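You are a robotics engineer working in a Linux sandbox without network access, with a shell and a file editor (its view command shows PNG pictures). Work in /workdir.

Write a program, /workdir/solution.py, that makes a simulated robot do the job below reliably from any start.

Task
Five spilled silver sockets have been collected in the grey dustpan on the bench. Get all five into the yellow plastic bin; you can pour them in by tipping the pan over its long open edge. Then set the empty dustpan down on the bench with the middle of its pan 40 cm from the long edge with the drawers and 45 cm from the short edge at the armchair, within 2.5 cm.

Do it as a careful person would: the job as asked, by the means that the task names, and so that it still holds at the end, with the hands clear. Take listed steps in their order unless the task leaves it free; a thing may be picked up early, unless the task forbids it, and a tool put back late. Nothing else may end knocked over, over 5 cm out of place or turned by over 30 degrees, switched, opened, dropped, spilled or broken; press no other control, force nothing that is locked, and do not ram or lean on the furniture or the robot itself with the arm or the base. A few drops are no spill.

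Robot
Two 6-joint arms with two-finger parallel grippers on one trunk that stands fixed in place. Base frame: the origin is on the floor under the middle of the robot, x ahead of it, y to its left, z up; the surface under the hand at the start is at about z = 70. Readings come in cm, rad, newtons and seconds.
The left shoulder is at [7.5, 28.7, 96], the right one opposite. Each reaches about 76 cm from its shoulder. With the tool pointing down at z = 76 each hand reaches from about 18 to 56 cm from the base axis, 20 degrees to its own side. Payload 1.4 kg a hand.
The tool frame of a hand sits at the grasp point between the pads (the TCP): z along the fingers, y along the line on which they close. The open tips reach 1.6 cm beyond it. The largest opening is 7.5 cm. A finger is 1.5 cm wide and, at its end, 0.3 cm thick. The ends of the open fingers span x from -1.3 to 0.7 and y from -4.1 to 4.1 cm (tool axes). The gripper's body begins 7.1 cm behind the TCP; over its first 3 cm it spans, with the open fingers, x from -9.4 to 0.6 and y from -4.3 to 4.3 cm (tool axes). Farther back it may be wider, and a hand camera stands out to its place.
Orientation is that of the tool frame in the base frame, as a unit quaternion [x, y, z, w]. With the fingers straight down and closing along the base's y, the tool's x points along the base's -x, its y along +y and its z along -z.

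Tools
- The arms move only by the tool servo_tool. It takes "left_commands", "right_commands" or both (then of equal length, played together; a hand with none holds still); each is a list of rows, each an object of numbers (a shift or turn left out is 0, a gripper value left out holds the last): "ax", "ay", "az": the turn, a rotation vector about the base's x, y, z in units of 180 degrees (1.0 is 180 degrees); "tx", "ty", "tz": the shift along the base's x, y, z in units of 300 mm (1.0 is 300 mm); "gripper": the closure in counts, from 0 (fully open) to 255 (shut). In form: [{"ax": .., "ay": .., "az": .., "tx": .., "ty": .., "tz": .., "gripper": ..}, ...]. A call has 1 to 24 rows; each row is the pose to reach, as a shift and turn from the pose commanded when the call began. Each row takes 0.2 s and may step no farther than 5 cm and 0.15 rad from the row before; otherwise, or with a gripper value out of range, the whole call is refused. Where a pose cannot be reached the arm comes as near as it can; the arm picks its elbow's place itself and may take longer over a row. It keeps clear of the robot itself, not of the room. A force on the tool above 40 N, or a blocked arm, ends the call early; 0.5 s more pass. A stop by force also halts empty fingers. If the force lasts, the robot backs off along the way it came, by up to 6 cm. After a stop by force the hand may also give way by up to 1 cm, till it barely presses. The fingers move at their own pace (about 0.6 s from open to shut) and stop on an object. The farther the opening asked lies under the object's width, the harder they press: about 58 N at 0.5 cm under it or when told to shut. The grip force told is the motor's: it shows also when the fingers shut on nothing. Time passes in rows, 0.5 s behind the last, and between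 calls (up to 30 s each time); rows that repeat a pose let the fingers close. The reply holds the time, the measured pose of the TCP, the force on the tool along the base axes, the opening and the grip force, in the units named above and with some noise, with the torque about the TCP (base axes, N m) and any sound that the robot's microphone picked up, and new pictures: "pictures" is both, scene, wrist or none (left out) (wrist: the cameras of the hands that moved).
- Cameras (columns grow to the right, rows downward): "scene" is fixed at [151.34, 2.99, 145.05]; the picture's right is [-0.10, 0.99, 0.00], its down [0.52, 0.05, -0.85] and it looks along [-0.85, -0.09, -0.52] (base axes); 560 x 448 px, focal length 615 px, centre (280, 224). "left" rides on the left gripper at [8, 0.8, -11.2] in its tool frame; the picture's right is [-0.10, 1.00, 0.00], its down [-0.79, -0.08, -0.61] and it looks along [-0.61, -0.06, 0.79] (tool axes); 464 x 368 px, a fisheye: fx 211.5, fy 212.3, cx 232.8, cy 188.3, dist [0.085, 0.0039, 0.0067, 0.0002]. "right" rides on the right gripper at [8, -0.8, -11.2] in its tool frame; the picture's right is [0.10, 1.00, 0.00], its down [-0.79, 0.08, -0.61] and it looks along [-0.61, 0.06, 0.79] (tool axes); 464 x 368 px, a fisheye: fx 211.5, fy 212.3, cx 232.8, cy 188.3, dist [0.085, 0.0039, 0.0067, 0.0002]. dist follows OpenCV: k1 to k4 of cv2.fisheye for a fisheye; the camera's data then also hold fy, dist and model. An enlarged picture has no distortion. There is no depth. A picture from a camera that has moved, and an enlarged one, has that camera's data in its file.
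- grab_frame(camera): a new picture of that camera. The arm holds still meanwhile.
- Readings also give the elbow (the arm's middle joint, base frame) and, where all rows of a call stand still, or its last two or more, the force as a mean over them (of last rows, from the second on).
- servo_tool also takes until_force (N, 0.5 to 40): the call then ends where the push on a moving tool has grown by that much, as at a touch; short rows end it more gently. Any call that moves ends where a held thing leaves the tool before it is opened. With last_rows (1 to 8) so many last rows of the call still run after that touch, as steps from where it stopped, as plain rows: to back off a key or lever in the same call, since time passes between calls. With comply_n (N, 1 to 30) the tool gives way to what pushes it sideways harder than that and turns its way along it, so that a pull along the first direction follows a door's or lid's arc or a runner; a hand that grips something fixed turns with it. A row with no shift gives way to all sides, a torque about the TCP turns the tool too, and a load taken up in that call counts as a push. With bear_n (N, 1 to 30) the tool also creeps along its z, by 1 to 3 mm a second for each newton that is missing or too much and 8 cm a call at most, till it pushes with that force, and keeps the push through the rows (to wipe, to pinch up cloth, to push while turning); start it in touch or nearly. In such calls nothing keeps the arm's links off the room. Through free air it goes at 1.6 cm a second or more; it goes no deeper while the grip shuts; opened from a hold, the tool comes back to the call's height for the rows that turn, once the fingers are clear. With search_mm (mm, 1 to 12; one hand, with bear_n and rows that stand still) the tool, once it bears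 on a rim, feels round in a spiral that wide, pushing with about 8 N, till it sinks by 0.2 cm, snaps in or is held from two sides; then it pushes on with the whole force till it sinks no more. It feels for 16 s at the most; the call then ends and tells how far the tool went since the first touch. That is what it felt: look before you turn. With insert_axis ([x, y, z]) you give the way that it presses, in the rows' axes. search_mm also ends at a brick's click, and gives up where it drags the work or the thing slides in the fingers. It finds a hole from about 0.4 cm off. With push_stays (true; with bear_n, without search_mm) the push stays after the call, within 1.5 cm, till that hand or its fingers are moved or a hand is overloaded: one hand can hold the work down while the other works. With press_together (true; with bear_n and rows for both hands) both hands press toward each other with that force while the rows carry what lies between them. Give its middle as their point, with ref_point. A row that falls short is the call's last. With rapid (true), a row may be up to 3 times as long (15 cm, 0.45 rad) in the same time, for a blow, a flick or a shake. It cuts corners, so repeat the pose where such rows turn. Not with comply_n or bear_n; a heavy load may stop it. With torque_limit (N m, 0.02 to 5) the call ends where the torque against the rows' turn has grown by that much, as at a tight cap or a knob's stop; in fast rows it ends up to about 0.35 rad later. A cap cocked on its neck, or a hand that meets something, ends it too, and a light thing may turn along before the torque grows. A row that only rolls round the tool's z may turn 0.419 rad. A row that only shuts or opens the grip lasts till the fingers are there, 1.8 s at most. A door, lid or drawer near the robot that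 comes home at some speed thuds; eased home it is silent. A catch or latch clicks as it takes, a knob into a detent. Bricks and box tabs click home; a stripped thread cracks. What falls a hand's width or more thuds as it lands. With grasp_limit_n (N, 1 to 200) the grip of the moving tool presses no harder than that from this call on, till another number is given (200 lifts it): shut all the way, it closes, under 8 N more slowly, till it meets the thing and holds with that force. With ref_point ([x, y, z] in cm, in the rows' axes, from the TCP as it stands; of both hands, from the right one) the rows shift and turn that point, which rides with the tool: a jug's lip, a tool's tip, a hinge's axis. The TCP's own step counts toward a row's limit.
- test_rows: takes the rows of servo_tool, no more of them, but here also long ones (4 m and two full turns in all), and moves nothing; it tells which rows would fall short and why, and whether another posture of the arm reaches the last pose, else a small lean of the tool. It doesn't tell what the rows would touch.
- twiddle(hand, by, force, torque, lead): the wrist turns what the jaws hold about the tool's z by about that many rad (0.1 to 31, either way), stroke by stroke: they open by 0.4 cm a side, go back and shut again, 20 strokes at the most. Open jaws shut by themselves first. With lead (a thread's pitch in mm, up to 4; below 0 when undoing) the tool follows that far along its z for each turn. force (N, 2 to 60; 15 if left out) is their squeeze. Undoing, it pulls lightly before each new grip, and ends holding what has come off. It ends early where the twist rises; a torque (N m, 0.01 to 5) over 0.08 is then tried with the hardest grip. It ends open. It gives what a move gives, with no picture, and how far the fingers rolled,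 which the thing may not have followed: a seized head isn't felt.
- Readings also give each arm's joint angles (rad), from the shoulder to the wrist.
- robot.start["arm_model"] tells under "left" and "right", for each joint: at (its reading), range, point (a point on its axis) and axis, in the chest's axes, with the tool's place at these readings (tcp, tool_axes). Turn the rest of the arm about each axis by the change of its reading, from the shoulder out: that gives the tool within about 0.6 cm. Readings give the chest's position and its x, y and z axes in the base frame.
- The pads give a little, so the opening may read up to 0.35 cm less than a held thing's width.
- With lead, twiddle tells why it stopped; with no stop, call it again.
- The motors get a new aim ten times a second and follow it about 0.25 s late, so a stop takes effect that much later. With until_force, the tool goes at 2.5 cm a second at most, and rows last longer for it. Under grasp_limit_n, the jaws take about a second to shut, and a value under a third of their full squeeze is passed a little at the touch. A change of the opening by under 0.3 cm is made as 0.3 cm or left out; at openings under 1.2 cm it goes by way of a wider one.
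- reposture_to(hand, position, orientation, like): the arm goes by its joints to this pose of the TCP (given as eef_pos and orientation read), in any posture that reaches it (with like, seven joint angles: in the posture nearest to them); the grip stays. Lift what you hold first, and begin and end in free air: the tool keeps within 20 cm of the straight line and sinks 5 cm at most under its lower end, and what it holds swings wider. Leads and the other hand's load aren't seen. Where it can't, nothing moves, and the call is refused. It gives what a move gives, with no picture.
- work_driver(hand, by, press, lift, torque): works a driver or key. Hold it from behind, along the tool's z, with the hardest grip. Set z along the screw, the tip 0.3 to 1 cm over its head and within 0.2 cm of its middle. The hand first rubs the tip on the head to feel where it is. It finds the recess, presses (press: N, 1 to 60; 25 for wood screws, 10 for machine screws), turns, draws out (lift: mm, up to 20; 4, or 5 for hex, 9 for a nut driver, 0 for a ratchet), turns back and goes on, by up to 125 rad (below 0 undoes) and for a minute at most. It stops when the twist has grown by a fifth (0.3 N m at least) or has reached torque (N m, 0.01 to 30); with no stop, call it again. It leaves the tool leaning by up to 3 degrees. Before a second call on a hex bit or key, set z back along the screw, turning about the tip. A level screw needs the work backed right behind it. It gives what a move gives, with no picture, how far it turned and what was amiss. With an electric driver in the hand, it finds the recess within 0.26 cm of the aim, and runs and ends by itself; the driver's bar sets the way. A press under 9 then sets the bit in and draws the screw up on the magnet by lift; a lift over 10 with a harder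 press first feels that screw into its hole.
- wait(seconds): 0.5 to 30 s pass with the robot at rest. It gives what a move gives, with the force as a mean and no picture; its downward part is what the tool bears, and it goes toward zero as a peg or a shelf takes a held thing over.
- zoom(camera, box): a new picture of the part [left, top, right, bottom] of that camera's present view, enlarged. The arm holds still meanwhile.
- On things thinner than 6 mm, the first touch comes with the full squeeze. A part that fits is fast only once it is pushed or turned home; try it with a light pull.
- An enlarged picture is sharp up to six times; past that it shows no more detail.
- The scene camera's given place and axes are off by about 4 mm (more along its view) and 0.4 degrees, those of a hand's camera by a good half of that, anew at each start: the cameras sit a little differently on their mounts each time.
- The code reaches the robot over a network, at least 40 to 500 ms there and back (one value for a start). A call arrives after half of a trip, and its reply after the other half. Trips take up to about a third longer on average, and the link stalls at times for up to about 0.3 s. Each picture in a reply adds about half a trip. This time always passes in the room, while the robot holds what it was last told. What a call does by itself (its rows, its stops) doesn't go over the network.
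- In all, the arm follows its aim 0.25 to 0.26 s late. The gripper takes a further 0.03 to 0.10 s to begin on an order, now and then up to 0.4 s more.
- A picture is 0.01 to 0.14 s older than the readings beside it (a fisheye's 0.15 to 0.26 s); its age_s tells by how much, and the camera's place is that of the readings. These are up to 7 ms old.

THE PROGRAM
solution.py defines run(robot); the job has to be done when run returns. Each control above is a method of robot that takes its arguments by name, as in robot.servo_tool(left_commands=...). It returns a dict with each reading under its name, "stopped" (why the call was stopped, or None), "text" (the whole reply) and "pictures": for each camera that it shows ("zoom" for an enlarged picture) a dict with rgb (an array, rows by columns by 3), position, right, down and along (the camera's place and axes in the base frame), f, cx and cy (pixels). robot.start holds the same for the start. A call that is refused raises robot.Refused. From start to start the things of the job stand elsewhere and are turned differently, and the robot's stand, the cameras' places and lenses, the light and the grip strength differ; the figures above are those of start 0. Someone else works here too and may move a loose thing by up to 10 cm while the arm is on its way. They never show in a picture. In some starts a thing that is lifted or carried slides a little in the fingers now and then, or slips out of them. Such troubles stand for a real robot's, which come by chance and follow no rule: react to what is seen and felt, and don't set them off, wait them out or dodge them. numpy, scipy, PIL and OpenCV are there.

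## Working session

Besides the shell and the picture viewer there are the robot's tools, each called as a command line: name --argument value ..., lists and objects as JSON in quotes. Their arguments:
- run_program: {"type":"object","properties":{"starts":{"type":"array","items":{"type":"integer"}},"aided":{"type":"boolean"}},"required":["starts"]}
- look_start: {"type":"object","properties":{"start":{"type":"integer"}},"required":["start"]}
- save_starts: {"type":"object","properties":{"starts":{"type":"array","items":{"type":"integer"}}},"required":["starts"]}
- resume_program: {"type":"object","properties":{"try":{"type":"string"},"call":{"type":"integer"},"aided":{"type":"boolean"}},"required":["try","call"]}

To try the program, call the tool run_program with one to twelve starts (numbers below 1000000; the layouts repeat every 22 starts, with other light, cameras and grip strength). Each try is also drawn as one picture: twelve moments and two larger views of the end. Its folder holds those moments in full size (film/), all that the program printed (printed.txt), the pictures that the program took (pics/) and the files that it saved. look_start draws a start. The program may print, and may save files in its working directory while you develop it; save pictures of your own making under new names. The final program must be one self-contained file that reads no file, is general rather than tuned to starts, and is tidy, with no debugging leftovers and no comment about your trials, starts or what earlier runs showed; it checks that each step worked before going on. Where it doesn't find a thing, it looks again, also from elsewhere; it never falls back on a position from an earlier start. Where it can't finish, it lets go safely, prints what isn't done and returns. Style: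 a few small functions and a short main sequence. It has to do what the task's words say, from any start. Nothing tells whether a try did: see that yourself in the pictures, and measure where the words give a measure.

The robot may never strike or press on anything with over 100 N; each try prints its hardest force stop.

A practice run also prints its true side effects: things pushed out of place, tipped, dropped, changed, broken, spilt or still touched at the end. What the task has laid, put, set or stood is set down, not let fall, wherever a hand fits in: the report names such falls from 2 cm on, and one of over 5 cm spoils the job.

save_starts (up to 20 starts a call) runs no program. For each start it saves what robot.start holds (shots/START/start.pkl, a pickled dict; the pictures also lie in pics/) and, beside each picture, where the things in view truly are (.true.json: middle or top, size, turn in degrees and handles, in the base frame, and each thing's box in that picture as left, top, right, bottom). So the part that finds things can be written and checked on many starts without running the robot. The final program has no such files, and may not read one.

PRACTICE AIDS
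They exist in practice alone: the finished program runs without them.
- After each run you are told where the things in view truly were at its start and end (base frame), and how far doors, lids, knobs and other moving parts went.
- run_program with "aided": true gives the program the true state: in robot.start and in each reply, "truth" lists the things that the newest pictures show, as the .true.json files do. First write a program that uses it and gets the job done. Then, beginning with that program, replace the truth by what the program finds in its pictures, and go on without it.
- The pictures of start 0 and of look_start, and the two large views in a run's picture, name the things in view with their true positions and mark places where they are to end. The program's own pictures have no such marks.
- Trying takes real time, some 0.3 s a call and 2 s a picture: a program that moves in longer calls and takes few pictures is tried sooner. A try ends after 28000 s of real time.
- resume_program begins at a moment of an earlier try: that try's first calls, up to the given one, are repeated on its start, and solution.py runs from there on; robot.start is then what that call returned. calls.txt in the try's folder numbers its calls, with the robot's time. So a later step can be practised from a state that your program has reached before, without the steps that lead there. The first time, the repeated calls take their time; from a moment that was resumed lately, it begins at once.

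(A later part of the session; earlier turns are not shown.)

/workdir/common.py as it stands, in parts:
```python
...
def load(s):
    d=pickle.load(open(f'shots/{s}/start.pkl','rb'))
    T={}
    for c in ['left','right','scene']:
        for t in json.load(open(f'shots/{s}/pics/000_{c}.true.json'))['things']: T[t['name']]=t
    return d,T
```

run_program --starts '[0,22,19]' --aided true

```text
start 0: the program ran to its end; ended at 1 s after 5 calls; force stops 0; side effects: none; picture: runs/003_start0/film.png
truly, at the start (base frame, cm): 19 mm socket middle [39.6, 7.1, 71.8], turned -45.0 degrees; parts bin middle [61.7, -24.2, 76.2], turned 4.0 degrees; 17 mm socket middle [45.2, 7.1, 71.8], turned -45.0 degrees; 13 mm socket middle [39.6, 12.8, 71.7], turned -45.0 degrees; 10 mm socket middle [39.6, 1.4, 71.8], turned -45.0 degrees; 8 mm socket middle [33.9, 7.1, 71.7], turned -45.0 degrees; dustpan middle [36.9, 9.8, 73.2], turned -45.0 degrees; repair bench top top [79.2, 11.3, 70.0], turned -45.0 degrees; lever paddle middle [18.5, 32.6, 70.7], turned -45.0 degrees; steel parts dish middle [3.5, 31.8, 72.1], turned -45.0 degrees
truly, at the end (base frame, cm): 19 mm socket middle [39.6, 7.1, 71.8], turned -45.0 degrees; parts bin middle [61.7, -24.2, 76.2], turned 4.0 degrees; 17 mm socket middle [45.2, 7.1, 71.8], turned -45.0 degrees; 13 mm socket middle [39.6, 12.8, 71.7], turned -45.0 degrees; 10 mm socket middle [39.6, 1.4, 71.8], turned -45.0 degrees; 8 mm socket middle [33.9, 7.1, 71.7], turned -45.0 degrees; dustpan middle [36.9, 9.8, 73.2], turned -45.0 degrees; repair bench top top [79.2, 11.3, 70.0], turned -45.0 degrees; lever paddle middle [18.5, 32.6, 70.7], turned -45.0 degrees; steel parts dish middle [3.5, 31.8, 72.1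], turned -45.0 degrees
[{'name': '19 mm socket', 'centre': [39.6, 7.1, 71.8], 'size': [2.6, 2.3, 2.8], 'yaw': -45.0, 'tilt': 0, 'foot_top_z': [70.4, 73.2]}, {'name': 'parts bin', 'centre': [61.7, -24.2, 76.2], 'size': [15.0, 23.5, 12.5], 'yaw': 4.0, 'tilt': 0, 'foot_top_z': [70.0, 82.5], 'handles': [[62.5, -35.6, 76.5]]}, {'name': '17 mm socket', 'centre': [45.2, 7.1, 71.8], 'size': [2.4, 2.1, 2.8], 'yaw': -45.0, 'tilt': 0, 'foot_top_z': [70.4, 73.2]}, {'name': '13 mm socket', 'centre': [39.6, 12.8, 71.7], 'size': [1.9, 1.8, 2.8], 'yaw': -45.0, 'tilt': 0, 'foot_top_z': [70.3, 73.1]}, {'name': '10 mm socket', 'centre': [39.6, 1.4, 71.8], 'size': [1.8, 1.8, 2.8], 'yaw': -45.0, 'tilt': 0, 'foot_top_z': [70.4, 73.2]}, {'name': '8 mm socket', 'centre': [33.9, 7.1, 71.7], 'size': [1.8, 1.8, 2.8], 'yaw': -45.0, 'tilt': 0, 'foot_top_z': [70.3, 73.1]}, {'name': 'dustpan', 'centre': [36.9, 9.8, 73.2], 'size': [34.3, 24.5, 6.4], 'yaw': -45.0, 'tilt': 0, 'foot_top_z': [70.0, 76.4], 'handles': [[28.5, 18.1, 74.9]]}, {'name': 'repair bench top', 'top': [79.2, 11.3, 70.0], 'size': [58.0, 46.0], 'yaw': -45.0}, {'name': 'lever paddle', 'centre': [18.5, 32.6, 70.7], 'size': [4.6, 1.4, 7.7], 'yaw': -45.0, 'tilt': 90, 'foot_top_z': [70.0, 71.4]}, {'name': 'steel parts dish', 'centre': [3.5, 31.8, 72.1], 'size': [15.0, 14.6, 4.2], 'yaw': -45.0, 'tilt': 0, 'foot_top_z': [70.0, 74.2]}]
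3.11 times; it has an f, cx and cy of its own
3.50 times; it has an f, cx and cy of its own
{'position': array([ 17.16,  11.5 , 112.74]), 'right': array([0.0972, 0.9952, 0.0116]), 'down': array([ 0.7883, -0.0841,  0.6096]), 'along': array([ 0.6076, -0.05  , -0.7926]), 'f': 462.9, 'cx': 239.7, 'cy': 385.0, 'age_s': 0.217, 'rgb': (464, 464, 3)}
1.77 times; it has an f, cx and cy of its own

start 22: the program ran to its end; ended at 1 s after 5 calls; force stops 0; side effects: none; picture: runs/003_start22/film.png
truly, at the start (base frame, cm): 19 mm socket middle [39.6, 7.1, 71.8], turned -45.0 degrees; parts bin middle [61.7, -24.2, 76.2], turned 4.0 degrees; 17 mm socket middle [45.2, 7.1, 71.8], turned -45.0 degrees; 13 mm socket middle [39.6, 12.7, 71.7], turned -45.0 degrees; 10 mm socket middle [39.6, 1.4, 71.8], turned -45.0 degrees; 8 mm socket middle [33.9, 7.1, 71.7], turned -45.0 degrees; dustpan middle [36.9, 9.7, 73.2], turned -45.0 degrees; repair bench top top [79.2, 11.3, 70.0], turned -45.0 degrees; lever paddle middle [18.5, 32.6, 70.7], turned -45.0 degrees; tool drawer middle [17.9, 26.9, 59.1], slid to 0.0 (shut 0.0, open 33.0)
truly, at the end (base frame, cm): 19 mm socket middle [39.6, 7.1, 71.8], turned -45.0 degrees; parts bin middle [61.7, -24.2, 76.2], turned 4.0 degrees; 17 mm socket middle [45.2, 7.1, 71.8], turned -45.0 degrees; 13 mm socket middle [39.6, 12.7, 71.7], turned -45.0 degrees; 10 mm socket middle [39.6, 1.4, 71.8], turned -45.0 degrees; 8 mm socket middle [33.9, 7.1, 71.7], turned -45.0 degrees; dustpan middle [36.9, 9.7, 73.2], turned -45.0 degrees; repair bench top top [79.2, 11.3, 70.0], turned -45.0 degrees; lever paddle middle [18.5, 32.6, 70.7], turned -45.0 degrees; tool drawer middle [17.9, 26.9, 59.1],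 slid to 0.0 (shut 0.0, open 33.0)
truly, parts that move: tool drawer slides from 0 (shut) to 330 (open) mm: 0 at the start, 0 to 0 on the way, 0 at the end
[{'name': '19 mm socket', 'centre': [39.6, 7.1, 71.8], 'size': [2.6, 2.3, 2.8], 'yaw': -45.0, 'tilt': 0, 'foot_top_z': [70.4, 73.2]}, {'name': 'parts bin', 'centre': [61.7, -24.2, 76.2], 'size': [15.0, 23.5, 12.5], 'yaw': 4.0, 'tilt': 0, 'foot_top_z': [70.0, 82.5], 'handles': [[62.5, -35.6, 76.5]]}, {'name': '17 mm socket', 'centre': [45.2, 7.1, 71.8], 'size': [2.4, 2.1, 2.8], 'yaw': -45.0, 'tilt': 0, 'foot_top_z': [70.4, 73.2]}, {'name': '13 mm socket', 'centre': [39.6, 12.7, 71.7], 'size': [1.9, 1.8, 2.8], 'yaw': -45.0, 'tilt': 0, 'foot_top_z': [70.3, 73.1]}, {'name': '10 mm socket', 'centre': [39.6, 1.4, 71.8], 'size': [1.8, 1.8, 2.8], 'yaw': -45.0, 'tilt': 0, 'foot_top_z': [70.4, 73.2]}, {'name': '8 mm socket', 'centre': [33.9, 7.1, 71.7], 'size': [1.8, 1.8, 2.8], 'yaw': -45.0, 'tilt': 0, 'foot_top_z': [70.3, 73.1]}, {'name': 'dustpan', 'centre': [36.9, 9.7, 73.2], 'size': [34.3, 24.5, 6.4], 'yaw': -45.0, 'tilt': 0, 'foot_top_z': [70.0, 76.4], 'handles': [[28.5, 18.1, 74.9]]}, {'name': 'repair bench top', 'top': [79.2, 11.3, 70.0], 'size': [58.0, 46.0], 'yaw': -45.0}, {'name': 'lever paddle', 'centre': [18.5, 32.6, 70.7], 'size': [4.6, 1.4, 7.7], 'yaw': -45.0, 'tilt': 90, 'foot_top_z': [70.0, 71.4]}, {'name': 'tool drawer', 'centre': [17.9, 26.9, 59.1], 'handles': [[4.0, 13.0, 60.5]], 'moves': 'slides', 'axis': [-0.71, -0.71, 0.0], 'now': 0.0, 'shut_open': [0.0, 33.0]}]
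3.11 times; it has an f, cx and cy of its own
3.50 times; it has an f, cx and cy of its own
{'position': array([ 20.88,  17.52, 112.91]), 'right': array([0.1002, 0.995 , 0.0035]), 'down': array([ 0.7936, -0.082 ,  0.6029]), 'along': array([ 0.6002, -0.0576, -0.7978]), 'f': 462.9, 'cx': 239.7, 'cy': 385.0, 'age_s': 0.221, 'rgb': (464, 464, 3)}
1.77 times; it has an f, cx and cy of its own

start 19: the program ran to its end; ended at 1 s after 5 calls; force stops 0; side effects: none; picture: runs/003_start19/film.png
truly, at the start (base frame, cm): 19 mm socket middle [48.0, 17.0, 71.8], turned -90.0 degrees; parts bin middle [42.0, -10.6, 76.2], turned 62.0 degrees; 17 mm socket middle [52.0, 13.0, 71.8], turned -90.0 degrees; 13 mm socket middle [52.0, 21.0, 71.7], turned -90.0 degrees; 10 mm socket middle [44.0, 13.0, 71.8], turned -90.0 degrees; 8 mm socket middle [44.0, 21.0, 71.7], turned -90.0 degrees; dustpan middle [48.0, 20.8, 73.2], turned -90.0 degrees; repair bench top top [79.0, -8.0, 70.0], turned -90.0 degrees; lever paddle middle [51.2, 50.0, 70.7], turned -90.0 degrees
truly, at the end (base frame, cm): 19 mm socket middle [48.0, 17.0, 71.8], turned -90.0 degrees; parts bin middle [42.0, -10.6, 76.2], turned 62.0 degrees; 17 mm socket middle [52.0, 13.0, 71.8], turned -90.0 degrees; 13 mm socket middle [52.0, 21.0, 71.7], turned -90.0 degrees; 10 mm socket middle [44.0, 13.0, 71.8], turned -90.0 degrees; 8 mm socket middle [44.0, 21.0, 71.7], turned -90.0 degrees; dustpan middle [48.0, 20.8, 73.2], turned -90.0 degrees; repair bench top top [79.0, -8.0, 70.0], turned -90.0 degrees; lever paddle middle [51.2, 50.0, 70.7], turned -90.0 degrees
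[{'name': '19 mm socket', 'centre': [48.0, 17.0, 71.8], 'size': [2.6, 2.3, 2.8], 'yaw': -90.0, 'tilt': 0, 'foot_top_z': [70.4, 73.2]}, {'name': 'parts bin', 'centre': [42.0, -10.6, 76.2], 'size': [15.0, 23.5, 12.5], 'yaw': 62.0, 'tilt': 0, 'foot_top_z': [70.0, 82.5], 'handles': [[52.1, -16.0, 76.5]]}, {'name': '17 mm socket', 'centre': [52.0, 13.0, 71.8], 'size': [2.4, 2.1, 2.8], 'yaw': -90.0, 'tilt': 0, 'foot_top_z': [70.4, 73.2]}, {'name': '13 mm socket', 'centre': [52.0, 21.0, 71.7], 'size': [1.9, 1.8, 2.8], 'yaw': -90.0, 'tilt': 0, 'foot_top_z': [70.3, 73.1]}, {'name': '10 mm socket', 'centre': [44.0, 13.0, 71.8], 'size': [1.8, 1.8, 2.8], 'yaw': -90.0, 'tilt': 0, 'foot_top_z': [70.4, 73.2]}, {'name': '8 mm socket', 'centre': [44.0, 21.0, 71.7], 'size': [1.8, 1.8, 2.8], 'yaw': -90.0, 'tilt': 0, 'foot_top_z': [70.3, 73.1]}, {'name': 'dustpan', 'centre': [48.0, 20.8, 73.2], 'size': [34.3, 24.5, 6.4], 'yaw': -90.0, 'tilt': 0, 'foot_top_z': [70.0, 76.4], 'handles': [[48.0, 32.6, 74.9]]}, {'name': 'repair bench top', 'top': [79.0, -8.0, 70.0], 'size': [58.0, 46.0], 'yaw': -90.0}, {'name': 'lever paddle', 'centre': [51.2, 50.0, 70.7], 'size': [4.6, 1.4, 7.7], 'yaw': -90.0, 'tilt': 90, 'foot_top_z': [70.0, 71.4]}]
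3.11 times; it has an f, cx and cy of its own
3.50 times; it has an f, cx and cy of its own
{'position': array([ 23.41,  24.78, 112.86]), 'right': array([ 0.0949,  0.9955, -0.0063]), 'down': array([ 0.7822, -0.0707,  0.6189]), 'along': array([ 0.6156, -0.0637, -0.7854]), 'f': 462.9, 'cx': 239.7, 'cy': 385.0, 'age_s': 0.215, 'rgb': (464, 464, 3)}
1.77 times; it has an f, cx and cy of its own
```

View /workdir/pics/m0.png

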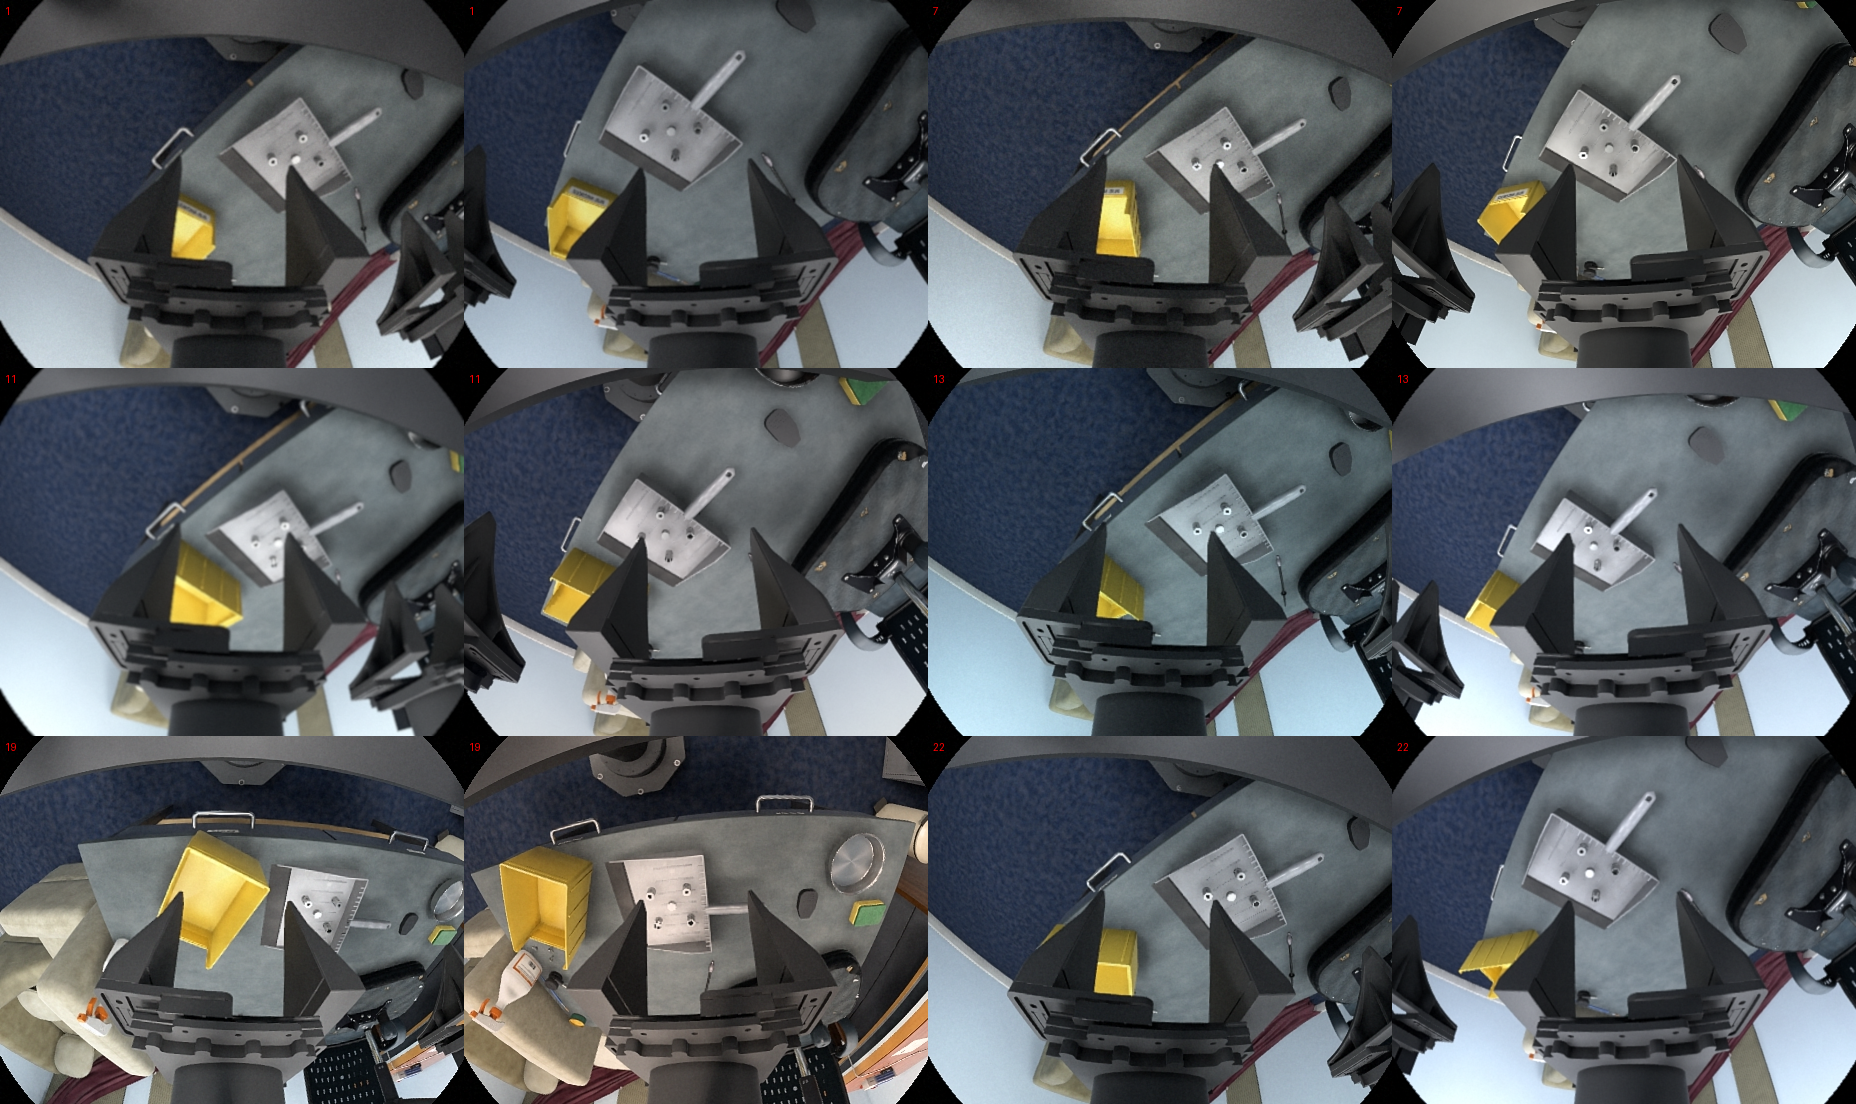

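```bash
cd /workdir; ls runs/003_start0 runs/003_start0/pics; python3 -c "
from PIL import Image, ImageDraw
import pickle
im=Image.new('RGB',(560*3,464*3))
for i,s in enumerate([0,22,19]):
    z=pickle.load(open(f'runs/003_start{s}/zooms.pkl','rb'))
    for j in range(3):
        a=Image.fromarray(z[j]['pictures']['zoom']['rgb']); print(a.size)
        im.paste(a,(560*j,464*i))
im.save(f'pics/m0.png')
"
```

```text
runs/003_start0:
calls.txt
film
film.png
pics
printed.txt
solution.py
zooms.pkl

runs/003_start0/pics:
000_left.json
000_left.png
000_right.json
000_right.png
000_scene.json
000_scene.png
001_zoom.json
001_zoom.png
002_zoom.json
002_zoom.png
003_zoom.json
003_zoom.png
004_zoom.json
004_zoom.png
005_zoom.json
005_zoom.png
(560, 448)
(560, 448)
(560, 448)
(560, 448)
(560, 448)
(560, 448)
(560, 448)
(560, 448)
(560, 448)
```

View /workdir/pics/m0.png

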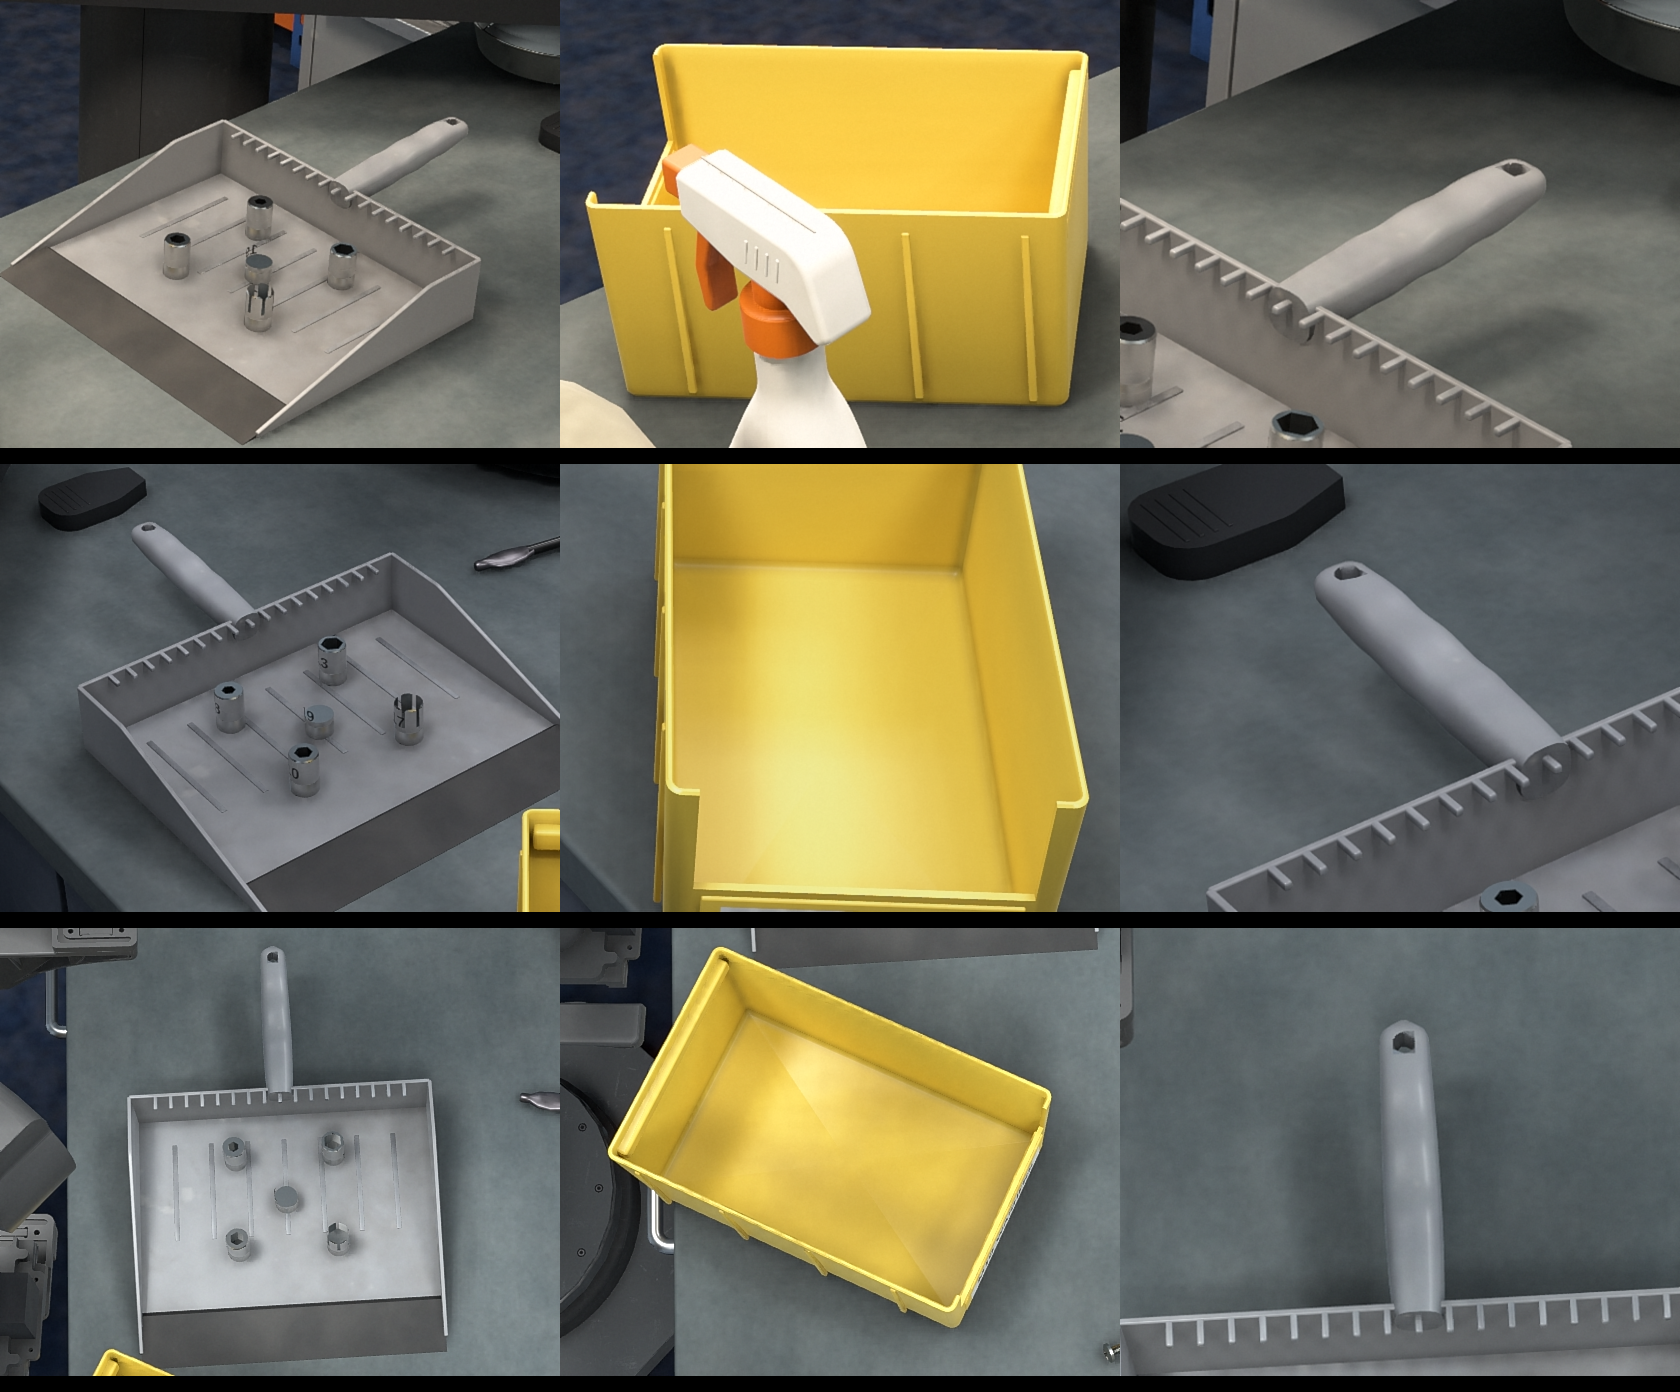

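View /workdir/runs/003_start0/film.png

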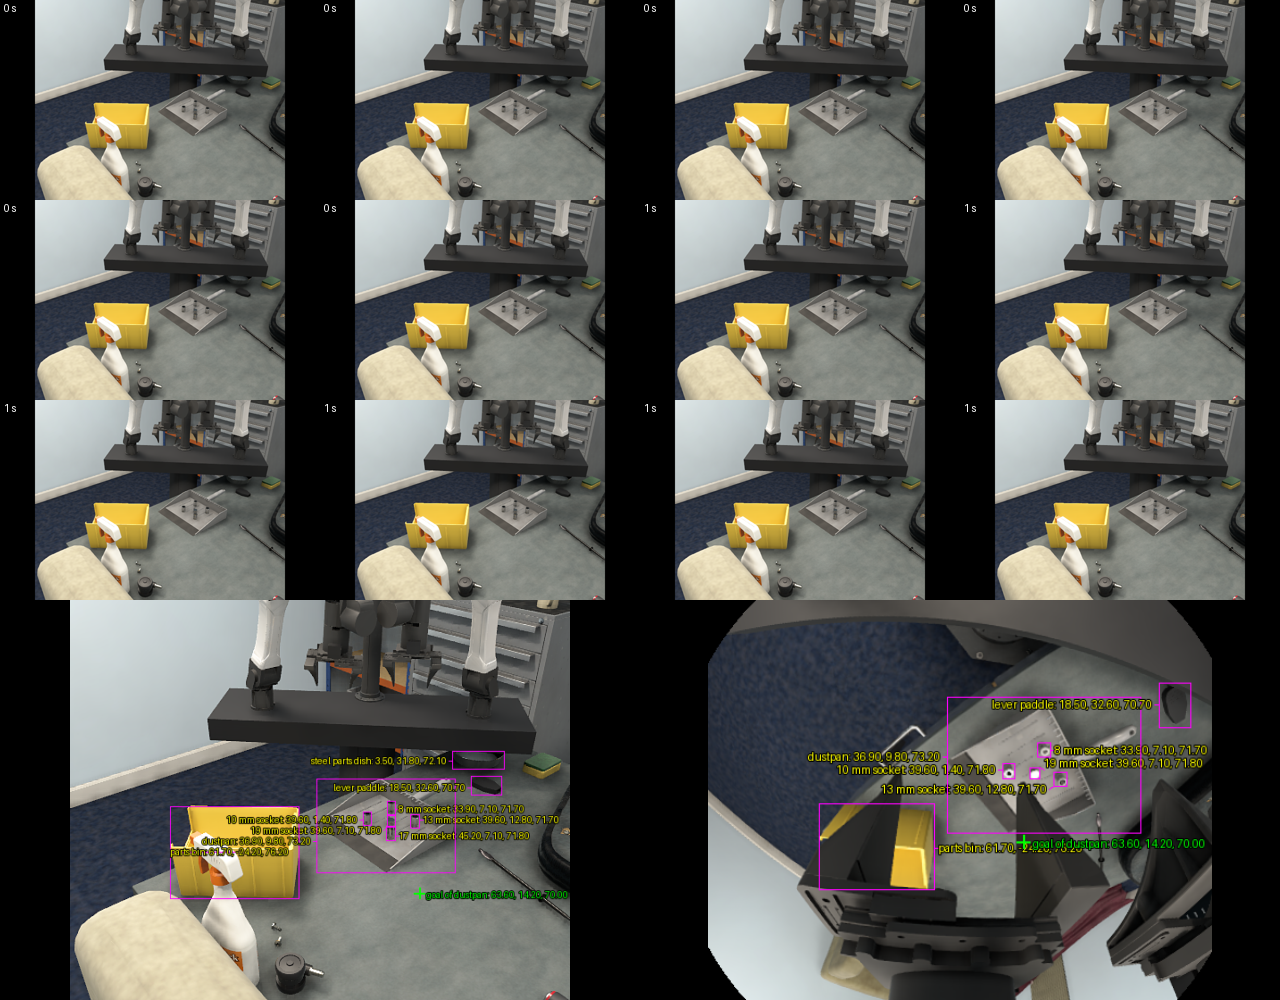

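```bash
cd /workdir; cat > meas.py <<'E'
import pickle, numpy as np
from scipy.optimize import least_squares
from scipy.spatial.transform import Rotation as Rot
Z={s:pickle.load(open(f'runs/003_start{s}/zooms.pkl','rb')) for s in (0,22,19)}
pose={0:([36.9,9.76,70],-45),22:([36.9,9.74,70],-45),19:([48,20.8,70],-90)}
off={0:0,22:464,19:928}
obs={ # name: (start, zoom index, u, v in the montage)
'backtop-':[(0,0,223,121),(22,0,80,687),(19,0,129,1097)],
'backtop+':[(0,0,480,260),(22,0,392,553),(19,0,430,1080)],
'knee-':[(0,0,173,141),(22,0,126,726)],
'knee+':[(0,0,433,284),(22,0,439,586)],
'wallend-':[(0,0,13,264),(19,0,141,1352)],
'wallend+':[(0,0,257,433),(19,0,446,1335)],
'lip-':[(0,0,0,274),(19,0,142,1368)],
'lip+':[(0,0,243,444),(19,0,447,1351)],
'lipin-':[(0,0,52,247),(22,0,249,882),(19,0,142,1314)],
'lipin+':[(22,0,556,726),(19,0,441,1297)],
'floorback-':[(0,0,222,172),(19,0,139,1123)],
'floorback+':[(22,0,392,610),(19,0,424,1106)],
'hole':[(0,2,1515,166),(22,2,1349,571),(19,2,1404,1041)],
'hroot':[(0,2,1292,314),(22,2,1544,771),(19,2,1419,1320)],
}
def proj(s,j,P,c):
    p=Z[s][j]['pictures']['zoom']; o,y=pose[s]
    W=Rot.from_euler('z',y,degrees=True).apply(P)+o
    d=Rot.from_rotvec(c[:3]).apply(W-p['position']-c[3:])
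    return np.array([p['cx']+p['f']*d@p['right']/(d@p['along'])+560*j,p['cy']+p['f']*d@p['down']/(d@p['along'])+off[s]])
names=list(obs)
def res(x):
    C=dict(zip((0,22,19),x[:18].reshape(3,6))); P=dict(zip(names,x[18:].reshape(-1,3)))
    r=[]
    for n in names:
        for s,j,u,v in obs[n]: r+=list(proj(s,j,P[n],C[s])-[u+.5,v+.5])
        if n[-1]=='-': r+=list((P[n]*[1,-1,1]-P[n[:-1]+'+'])*50)
    for c in C.values(): r+=list(c[:3]/.005)+list(c[3:]/.4)
    r+=[(P['lip+'][0]-17.15)*100,(P['lip+'][2]-0.05)*100]
    return r
o=least_squares(res,np.zeros(18+3*len(names)))
print(o.cost)
for n,p in zip(names,o.x[18:].reshape(-1,3)): print(n,p.round(2))
print(o.x[:18].reshape(3,6).round(4))
E
python3 meas.py
cat > kin.py <<'E'
import numpy as np
from scipy.spatial.transform import Rotation as Rot
def rotm(axis,a):
    K=np.array([[0,-axis[2],axis[1]],[axis[2],0,-axis[0]],[-axis[1],axis[0],0]])
    return np.eye(3)+np.sin(a)*K+(1-np.cos(a))*K@K
class Kin:
    def __init__(s,m,chest=(0,0,96)):
        k=[0,1,3,4,5,6]
        s.at=np.array(m['at'])[k]; s.rng=np.array(m['range'])[k]
        s.pt=np.array(m['point'])[k]+chest; s.ax=np.array(m['axis'])[k]; s.ax/=np.linalg.norm(s.ax,axis=1)[:,None]
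        s.tcp=np.array(m['tcp'])+chest; s.R=Rot.from_matrix(np.array(m['tool_axes']).T).as_matrix()
    def fk(s,q):
        R=np.eye(3); t=np.zeros(3); P=[];A=[]
        for p,a,d in zip(s.pt,s.ax,q-s.at):
            P.append(R@p+t); A.append(R@a)
            r=rotm(a,d); t=t+R@(p-r@p); R=R@r
        return R@s.tcp+t,R@s.R,np.array(P),np.array(A)
if __name__=='__main__':
    from common import *
    np.set_printoptions(precision=3,suppress=True)
    for s in (0,1):
        d,T=load(s)
        for h in ('left','right'):
            k=Kin(d['arm_model'][h])
            for x in k.fk(np.array([0,0,0,0,np.pi/2,0])): print(x)
E
python3 kin.py
```

```text
35.2551883885771
backtop- [ -4.31 -12.14   4.75]
backtop+ [-4.31 12.14  4.75]
knee- [  0.74 -12.13   4.83]
knee+ [ 0.72 12.13  4.83]
wallend- [ 15.94 -12.1    0.36]
wallend+ [15.94 12.1   0.36]
lip- [ 17.15 -12.08   0.05]
lip+ [17.15 12.08  0.05]
lipin- [ 12.81 -11.77   0.69]
lipin+ [12.81 11.78  0.68]
floorback- [ -4.15 -11.86   0.41]
floorback+ [-4.15 11.86  0.41]
hole [-15.66  -0.02   6.07]
hroot [-4.06 -0.06  4.14]
[[ 4.100e-03  1.000e-04 -4.900e-03 -2.297e-01 -5.354e-01 -2.903e-01]
 [ 6.000e-03  7.000e-03  6.000e-04 -6.651e-01 -5.697e-01 -2.385e-01]
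 [ 1.800e-03  1.700e-03 -6.300e-03 -8.840e-02 -3.746e-01  6.330e-02]]
[  6.399  30.001 170.934]
[[ 1. -0.  0.]
 [ 0.  1.  0.]
 [-0. -0.  1.]]
[[  6.     30.     91.91 ]
 [  7.996  29.997  96.   ]
 [  8.     30.002 122.396]
 [  1.991  30.002 146.898]
 [ -1.957  30.002 154.308]
 [  1.99   30.001 157.829]]
[[ 0.  0. -1.]
 [ 0.  1.  0.]
 [ 0.  1.  0.]
 [ 0.  1. -0.]
 [-1. -0.  0.]
 [-0. -0. -1.]]
[  6.416 -29.993 170.92 ]
[[ 1. -0.  0.]
 [ 0.  1. -0.]
 [-0.  0.  1.]]
[[  6.    -30.     91.91 ]
 [  8.003 -29.993  96.   ]
 [  8.008 -29.998 122.397]
 [  2.011 -29.994 146.891]
 [ -1.943 -30.002 154.283]
 [  2.012 -30.001 157.821]]
[[ 0.  0.  1.]
 [-0.  1.  0.]
 [-0.  1. -0.]
 [-0.  1.  0.]
 [ 1.  0. -0.]
 [ 0. -0.  1.]]
[  6.414  30.003 170.938]
[[ 1. -0.  0.]
 [ 0.  1.  0.]
 [-0. -0.  1.]]
[[  6.     30.     91.91 ]
 [  7.998  29.991  96.   ]
 [  7.997  30.001 122.403]
 [  2.006  29.993 146.908]
 [ -1.944  30.005 154.308]
 [  2.012  29.998 157.838]]
[[ 0.  0. -1.]
 [ 0.  1.  0.]
 [ 0.  1. -0.]
 [ 0.  1. -0.]
 [-1.  0.  0.]
 [-0. -0. -1.]]
[  6.406 -30.002 170.928]
[[ 1. -0.  0.]
 [ 0.  1. -0.]
 [-0.  0.  1.]]
[[  6.    -30.     91.91 ]
 [  8.005 -29.998  96.   ]
 [  8.004 -29.998 122.404]
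 [  2.011 -29.996 146.898]
 [ -1.943 -30.001 154.296]
 [  2.015 -30.002 157.828]]
[[ 0.  0.  1.]
 [-0.  1.  0.]
 [-0.  1.  0.]
 [-0.  1. -0.]
 [ 1.  0. -0.]
 [-0. -0.  1.]]
```

```bash
cd /workdir; cat > kin2.py <<'E'
import numpy as np
from scipy.spatial.transform import Rotation as Rot
SIDE={'left':1,'right':-1}
LO=np.array([-2.58,-1.536,0.035,-1.536,0.035,-2.059]); HI=np.array([3.02,2.059,3.054,1.536,3.107,2.059])
def ik(hand,T):
    s=SIDE[hand]; R=T[...,:3,:3]
    W=T[...,:3,3]-R@[4.41,0,16.63]-[6,30*s,96]
    a=np.arctan2(W[...,1],W[...,0]); ca,sa=np.cos(a)[...,None],np.sin(a)[...,None]
    r0=ca*R[...,0,:]+sa*R[...,1,:]; r1=-sa*R[...,0,:]+ca*R[...,1,:]
    th=np.arctan2(r0[...,2],R[...,2,2])%(2*np.pi)
    b=-np.arcsin(np.clip(r1[...,2],-1,1)); c=np.arctan2(r1[...,0],r1[...,1])
    r=np.hypot(W[...,0],W[...,1])-2-7.4*np.sin(th); z=W[...,2]-7.4*np.cos(th)
    d=np.hypot(r,z); L1,L2=26.4,25.22
    e=np.arccos(np.clip((d*d-L1*L1-L2*L2)/(2*L1*L2),-1,1))
    q2=np.arctan2(r,z)-np.arctan2(L2*np.sin(e),L1+L2*np.cos(e)); q4=e+0.2402
    q=np.stack([-s*a,q2,q4,th-q2-q4,np.pi/2-s*b,-s*c],-1)
    return q,L1+L2-d
def margin(hand,T):
    q,slack=ik(hand,T)
    return np.minimum(np.minimum(q-LO,HI-q).min(-1),slack*0.1)
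def pose(p=(0,0,0),seq='z',ang=0):
    R=Rot.from_euler(seq,ang,degrees=True).as_matrix(); p=np.asarray(p,float)
    T=np.zeros(np.broadcast_shapes(R.shape[:-2],p.shape[:-1])+(4,4)); T[...,:3,:3]=R; T[...,:3,3]=p; T[...,3,3]=1
    return T
def grasp(x,phi,rho,flip=0):
    return pose([x,0,4.1+(-9.9-x)*0.105],'YXY',[6,rho,174-phi])@pose(ang=180*flip)
def truth_pan(t):
    return pose([t['centre'][0],t['centre'][1],70],'z',t['yaw'])@pose([5.8,0,0])
E
cat > s1.py <<'E'
from kin2 import *; from common import *
np.set_printoptions(precision=2,suppress=True,linewidth=200)
d,T=load(1)
for h in SIDE:
    X=np.eye(4); X[:3,:3]=Rot.from_quat(d[h+'_orientation']).as_matrix(); X[:3,3]=d[h+'_eef_pos']
    print(ik(h,X),d[h+'_joint angles'])
for s in (0,3,7,11,13):
    d,T=load(s); P=truth_pan(T['dustpan'])
    for flip in (0,1):
      print(s,'flip',flip,'rows phi 0,15,30,45; cols rho 0,10,20,30')
      print(np.array([[margin('right',P@grasp(x,phi,rho,flip)) for x in (-13,-16) for rho in (0,10,20,30)] for phi in (0,15,30,45)]))
E
python3 s1.py
```

```text
(array([0.52, 0.24, 1.41, 1.49, 1.58, 0.52]), np.float64(8.514090079616736)) [0.52, 0.243, 0.0, 1.407, 1.491, 1.576, 0.517]
(array([0.72, 0.21, 1.45, 1.48, 1.56, 0.72]), np.float64(9.13544550229674)) [0.724, 0.209, 0.0, 1.449, 1.478, 1.562, 0.721]
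0 flip 0 rows phi 0,15,30,45; cols rho 0,10,20,30
[[ 0.27  0.28  0.26  0.24  0.21  0.22  0.2   0.18]
 [ 0.12  0.18  0.15  0.13  0.02  0.12  0.09  0.06]
 [-0.1   0.04 -0.   -0.04 -0.23 -0.02 -0.07 -0.12]
 [-0.38 -0.15 -0.23 -0.3  -0.54 -0.26 -0.3  -0.39]]
0 flip 1 rows phi 0,15,30,45; cols rho 0,10,20,30
[[ 0.05  0.43  0.79  0.9  -0.06  0.31  0.67  0.95]
 [-0.18  0.15  0.46  0.76 -0.32  0.    0.31  0.59]
 [-0.45 -0.19  0.06  0.29 -0.61 -0.36 -0.12  0.11]
 [-0.75 -0.57 -0.41 -0.25 -0.92 -0.75 -0.59 -0.45]]
3 flip 0 rows phi 0,15,30,45; cols rho 0,10,20,30
[[ 0.34  0.39  0.37  0.35  0.31  0.32  0.3   0.29]
 [ 0.25  0.29  0.26  0.24  0.18  0.22  0.19  0.17]
 [ 0.09  0.16  0.12  0.09 -0.02  0.09  0.05  0.01]
 [-0.15 -0.03 -0.09 -0.15 -0.28 -0.1  -0.17 -0.24]]
3 flip 1 rows phi 0,15,30,45; cols rho 0,10,20,30
[[ 0.2   0.59  0.79  0.8   0.11  0.5   0.85  0.86]
 [ 0.02  0.36  0.69  0.91 -0.1   0.24  0.56  0.86]
 [-0.21  0.07  0.33  0.58 -0.34 -0.08  0.18  0.42]
 [-0.47 -0.29 -0.1   0.07 -0.63 -0.45 -0.28 -0.11]]
7 flip 0 rows phi 0,15,30,45; cols rho 0,10,20,30
[[-0.22  0.2   0.28  0.26 -0.28  0.14  0.22  0.21]
 [-0.36  0.05  0.18  0.16 -0.45 -0.05  0.12  0.1 ]
 [-0.56 -0.19  0.04  0.01 -0.68 -0.32 -0.02 -0.06]
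 [-0.82 -0.52 -0.23 -0.23 -0.97 -0.68 -0.39 -0.31]]
7 flip 1 rows phi 0,15,30,45; cols rho 0,10,20,30
[[-0.43 -0.04  0.33  0.68 -0.53 -0.15  0.22  0.55]
 [-0.64 -0.3   0.02  0.32 -0.76 -0.44 -0.12  0.18]
 [-0.88 -0.62 -0.36 -0.12 -1.03 -0.77 -0.52 -0.29]
 [-1.16 -0.98 -0.8  -0.64 -1.32 -1.15 -0.98 -0.82]]
11 flip 0 rows phi 0,15,30,45; cols rho 0,10,20,30
[[-0.15  0.27  0.37  0.36 -0.18  0.24  0.32  0.3 ]
 [-0.24  0.18  0.28  0.26 -0.3   0.11  0.22  0.2 ]
 [-0.38 -0.    0.15  0.13 -0.48 -0.11  0.09  0.06]
 [-0.6  -0.28 -0.04 -0.09 -0.73 -0.42 -0.12 -0.18]]
11 flip 1 rows phi 0,15,30,45; cols rho 0,10,20,30
[[-0.29  0.11  0.49  0.78 -0.36  0.03  0.41  0.76]
 [-0.45 -0.1   0.23  0.55 -0.55 -0.21  0.12  0.42]
 [-0.65 -0.38 -0.1   0.15 -0.78 -0.51 -0.25  0.  ]
 [-0.9  -0.71 -0.52 -0.34 -1.05 -0.86 -0.68 -0.51]]
13 flip 0 rows phi 0,15,30,45; cols rho 0,10,20,30
[[ 0.36  0.49  0.47  0.45  0.35  0.43  0.41  0.39]
 [ 0.33  0.39  0.37  0.35  0.28  0.33  0.3   0.28]
 [ 0.23  0.27  0.24  0.22  0.15  0.2   0.17  0.14]
 [ 0.05  0.11  0.06  0.02 -0.09  0.03 -0.03 -0.08]]
13 flip 1 rows phi 0,15,30,45; cols rho 0,10,20,30
[[ 0.3   0.67  0.69  0.71  0.24  0.64  0.75  0.77]
 [ 0.17  0.53  0.79  0.8   0.08  0.43  0.77  0.87]
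 [-0.    0.28  0.56  0.82 -0.12  0.16  0.43  0.68]
 [-0.24 -0.03  0.16  0.35 -0.37 -0.18  0.01  0.19]]
```

```bash
cd /workdir; cat > s2.py <<'E'
from kin2 import *; from common import *
np.set_printoptions(precision=2,suppress=True,linewidth=200)
yaws=np.arange(-130,91,5)
def pour(c,yaw,tilt,roll=0):
    return pose([c[0],c[1],84.5],'z',yaw)@pose([-3,0,0],'YX',[tilt,roll])@pose([-11.35,0,0])
for s in (0,3,7,11,13,14,19):
    d,T=load(s); P=truth_pan(T['dustpan']); b=T['parts bin']
    h='left' if s==19 else 'right'
    print(s,b['centre'],'ideal yaw',(b['yaw']+90)%180-90)
    for g in [(-14,0,0,0),(-14,15,0,0),(-14,15,10,0),(-14,30,0,0),(-14,30,15,0),(-14,45,15,0),(-14,15,15,1),(-14,30,20,1)]:
        G=grasp(*g)
        mx=[]
        for y in yaws:
            m=margin(h,np.array([pour(b['centre'],y,t)@G for t in range(0,100,10)]))>0.03
            k=np.argmin(np.append(m,False)); mx.append('.' if k==0 else str(k-1))
        print('  %-18s %5.2f'%(g,margin(h,P@G)),''.join(c+('|' if y%45==0 else '') for c,y in zip(mx,yaws)))
E
python3 s2.py
```

```text
0 [61.7, -24.2, 76.2] ideal yaw 4.0
  (-14, 0, 0, 0)      0.26 .........|......001|111111111|111111111|1100.....|
  (-14, 15, 0, 0)     0.09 .........|......011|111222222|222222211|1110.....|
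  (-14, 15, 10, 0)    0.16 .........|....01222|222222222|222111111|00.......|
  (-14, 30, 0, 0)    -0.14 .........|.......11|222222222|222222222|2110.....|
  (-14, 30, 15, 0)   -0.00 .........|....02233|333333333|222222211|0........|
  (-14, 45, 15, 0)   -0.21 .........|.....1233|333333333|333333222|10.......|
  (-14, 15, 15, 1)    0.26 .........|.....2233|3321.....|......011|0........|
  (-14, 30, 20, 1)    0.00 .........|.....2333|33321....|......011|0........|
3 [58.1, -20.4, 76.2] ideal yaw -38.0
  (-14, 0, 0, 0)      0.33 .........|......011|111111111|111111111|1111100..|
  (-14, 15, 0, 0)     0.23 .........|......011|122222222|222222222|221110...|
  (-14, 15, 10, 0)    0.26 .........|....12222|222222222|222221111|1100.....|
  (-14, 30, 0, 0)     0.05 .........|.......01|222222233|333332222|22211....|
  (-14, 30, 15, 0)    0.11 .........|.....2333|333333333|332222221|110......|
  (-14, 45, 15, 0)   -0.08 .........|.......33|344444444|333333332|210......|
  (-14, 15, 15, 1)    0.49 .........|.....2333|33321....|......001|100......|
  (-14, 30, 20, 1)    0.28 .........|.....2334|444431...|......011|11.......|
7 [61.9, -15.4, 76.2] ideal yaw -85.0
  (-14, 0, 0, 0)     -0.24 .........|.........|001111111|111111111|11000....|
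  (-14, 15, 0, 0)    -0.39 .........|.........|011111122|222222211|11110....|
  (-14, 15, 10, 0)    0.02 .........|.......11|222222222|222211111|100......|
  (-14, 30, 0, 0)    -0.60 .........|.........|112222222|222222222|22110....|
  (-14, 30, 15, 0)   -0.05 .........|.......22|233333333|322222221|110......|
  (-14, 45, 15, 0)   -0.43 .........|.......02|333333333|333333322|211......|
  (-14, 15, 15, 1)   -0.18 .........|.......12|223320...|........0|100......|
  (-14, 30, 20, 1)   -0.41 .........|.......23|333332...|........0|110......|
11 [60.6, -13.4, 76.2] ideal yaw -40.0
  (-14, 0, 0, 0)     -0.16 .........|.........|001111111|111111111|111000...|
  (-14, 15, 0, 0)    -0.26 .........|.........|011111222|222222221|111110...|
  (-14, 15, 10, 0)    0.16 .........|.......11|222222222|222211111|1100.....|
  (-14, 30, 0, 0)    -0.41 .........|.........|011222222|222222222|222110...|
  (-14, 30, 15, 0)    0.15 .........|.......12|233333333|332222222|110......|
  (-14, 45, 15, 0)   -0.17 .........|........2|233333333|333333332|2210.....|
  (-14, 15, 15, 1)    0.03 .........|.......12|233321...|........0|010......|
  (-14, 30, 20, 1)   -0.15 .........|.......13|3333331..|........0|110......|
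13 [66.1, -30.0, 76.2] ideal yaw -52.0
  (-14, 0, 0, 0)      0.36 .........|.......00|001111111|111111000|0........|
  (-14, 15, 0, 0)     0.31 .........|......001|111111111|111111111|00.......|
  (-14, 15, 10, 0)    0.37 .........|.....1112|222222221|111111000|.........|
  (-14, 30, 0, 0)     0.20 .........|......011|222222222|222222221|10.......|
  (-14, 30, 15, 0)    0.23 .........|....02222|333332222|222211100|.........|
  (-14, 45, 15, 0)    0.05 .........|.....1233|333333333|333322210|.........|
  (-14, 15, 15, 1)    0.67 .........|....02222|21.......|......000|.........|
  (-14, 30, 20, 1)    0.52 .........|....02333|332......|.....0110|.........|
14 [59.7, -17.2, 76.2] ideal yaw -62.0
  (-14, 0, 0, 0)     -0.17 .........|.......00|111111111|111111111|111100...|
  (-14, 15, 0, 0)    -0.26 .........|........0|111122222|222222222|211110...|
  (-14, 15, 10, 0)    0.15 .........|......122|222222222|222221111|1100.....|
  (-14, 30, 0, 0)    -0.42 .........|........0|122222222|222222222|22211....|
  (-14, 30, 15, 0)    0.14 .........|......223|333333333|332222221|110......|
  (-14, 45, 15, 0)   -0.18 .........|.......23|333334433|333333332|211......|
  (-14, 15, 15, 1)    0.02 .........|......223|333310...|.......00|100......|
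  (-14, 30, 20, 1)   -0.16 .........|......133|334432...|.......01|110......|
19 [42.0, -10.6, 76.2] ideal yaw 62.0
  (-14, 0, 0, 0)      0.62 ...001111|111111111|111111111|110......|.........|
  (-14, 15, 0, 0)     0.51 ....01111|222222222|222222211|110......|.........|
  (-14, 15, 10, 0)    0.49 ..1222222|222222222|221111110|.........|.........|
  (-14, 30, 0, 0)     0.39 ....01122|222222233|222222222|11.......|.........|
  (-14, 30, 15, 0)    0.35 ..1233333|333333332|222221110|.........|.........|
  (-14, 45, 15, 0)    0.17 ....23333|444443333|333332210|.........|.........|
  (-14, 15, 15, 1)    0.72 ..1233333|21.......|....01100|.........|.........|
  (-14, 30, 20, 1)    0.86 ...333444|431......|...00111.|.........|.........|
```

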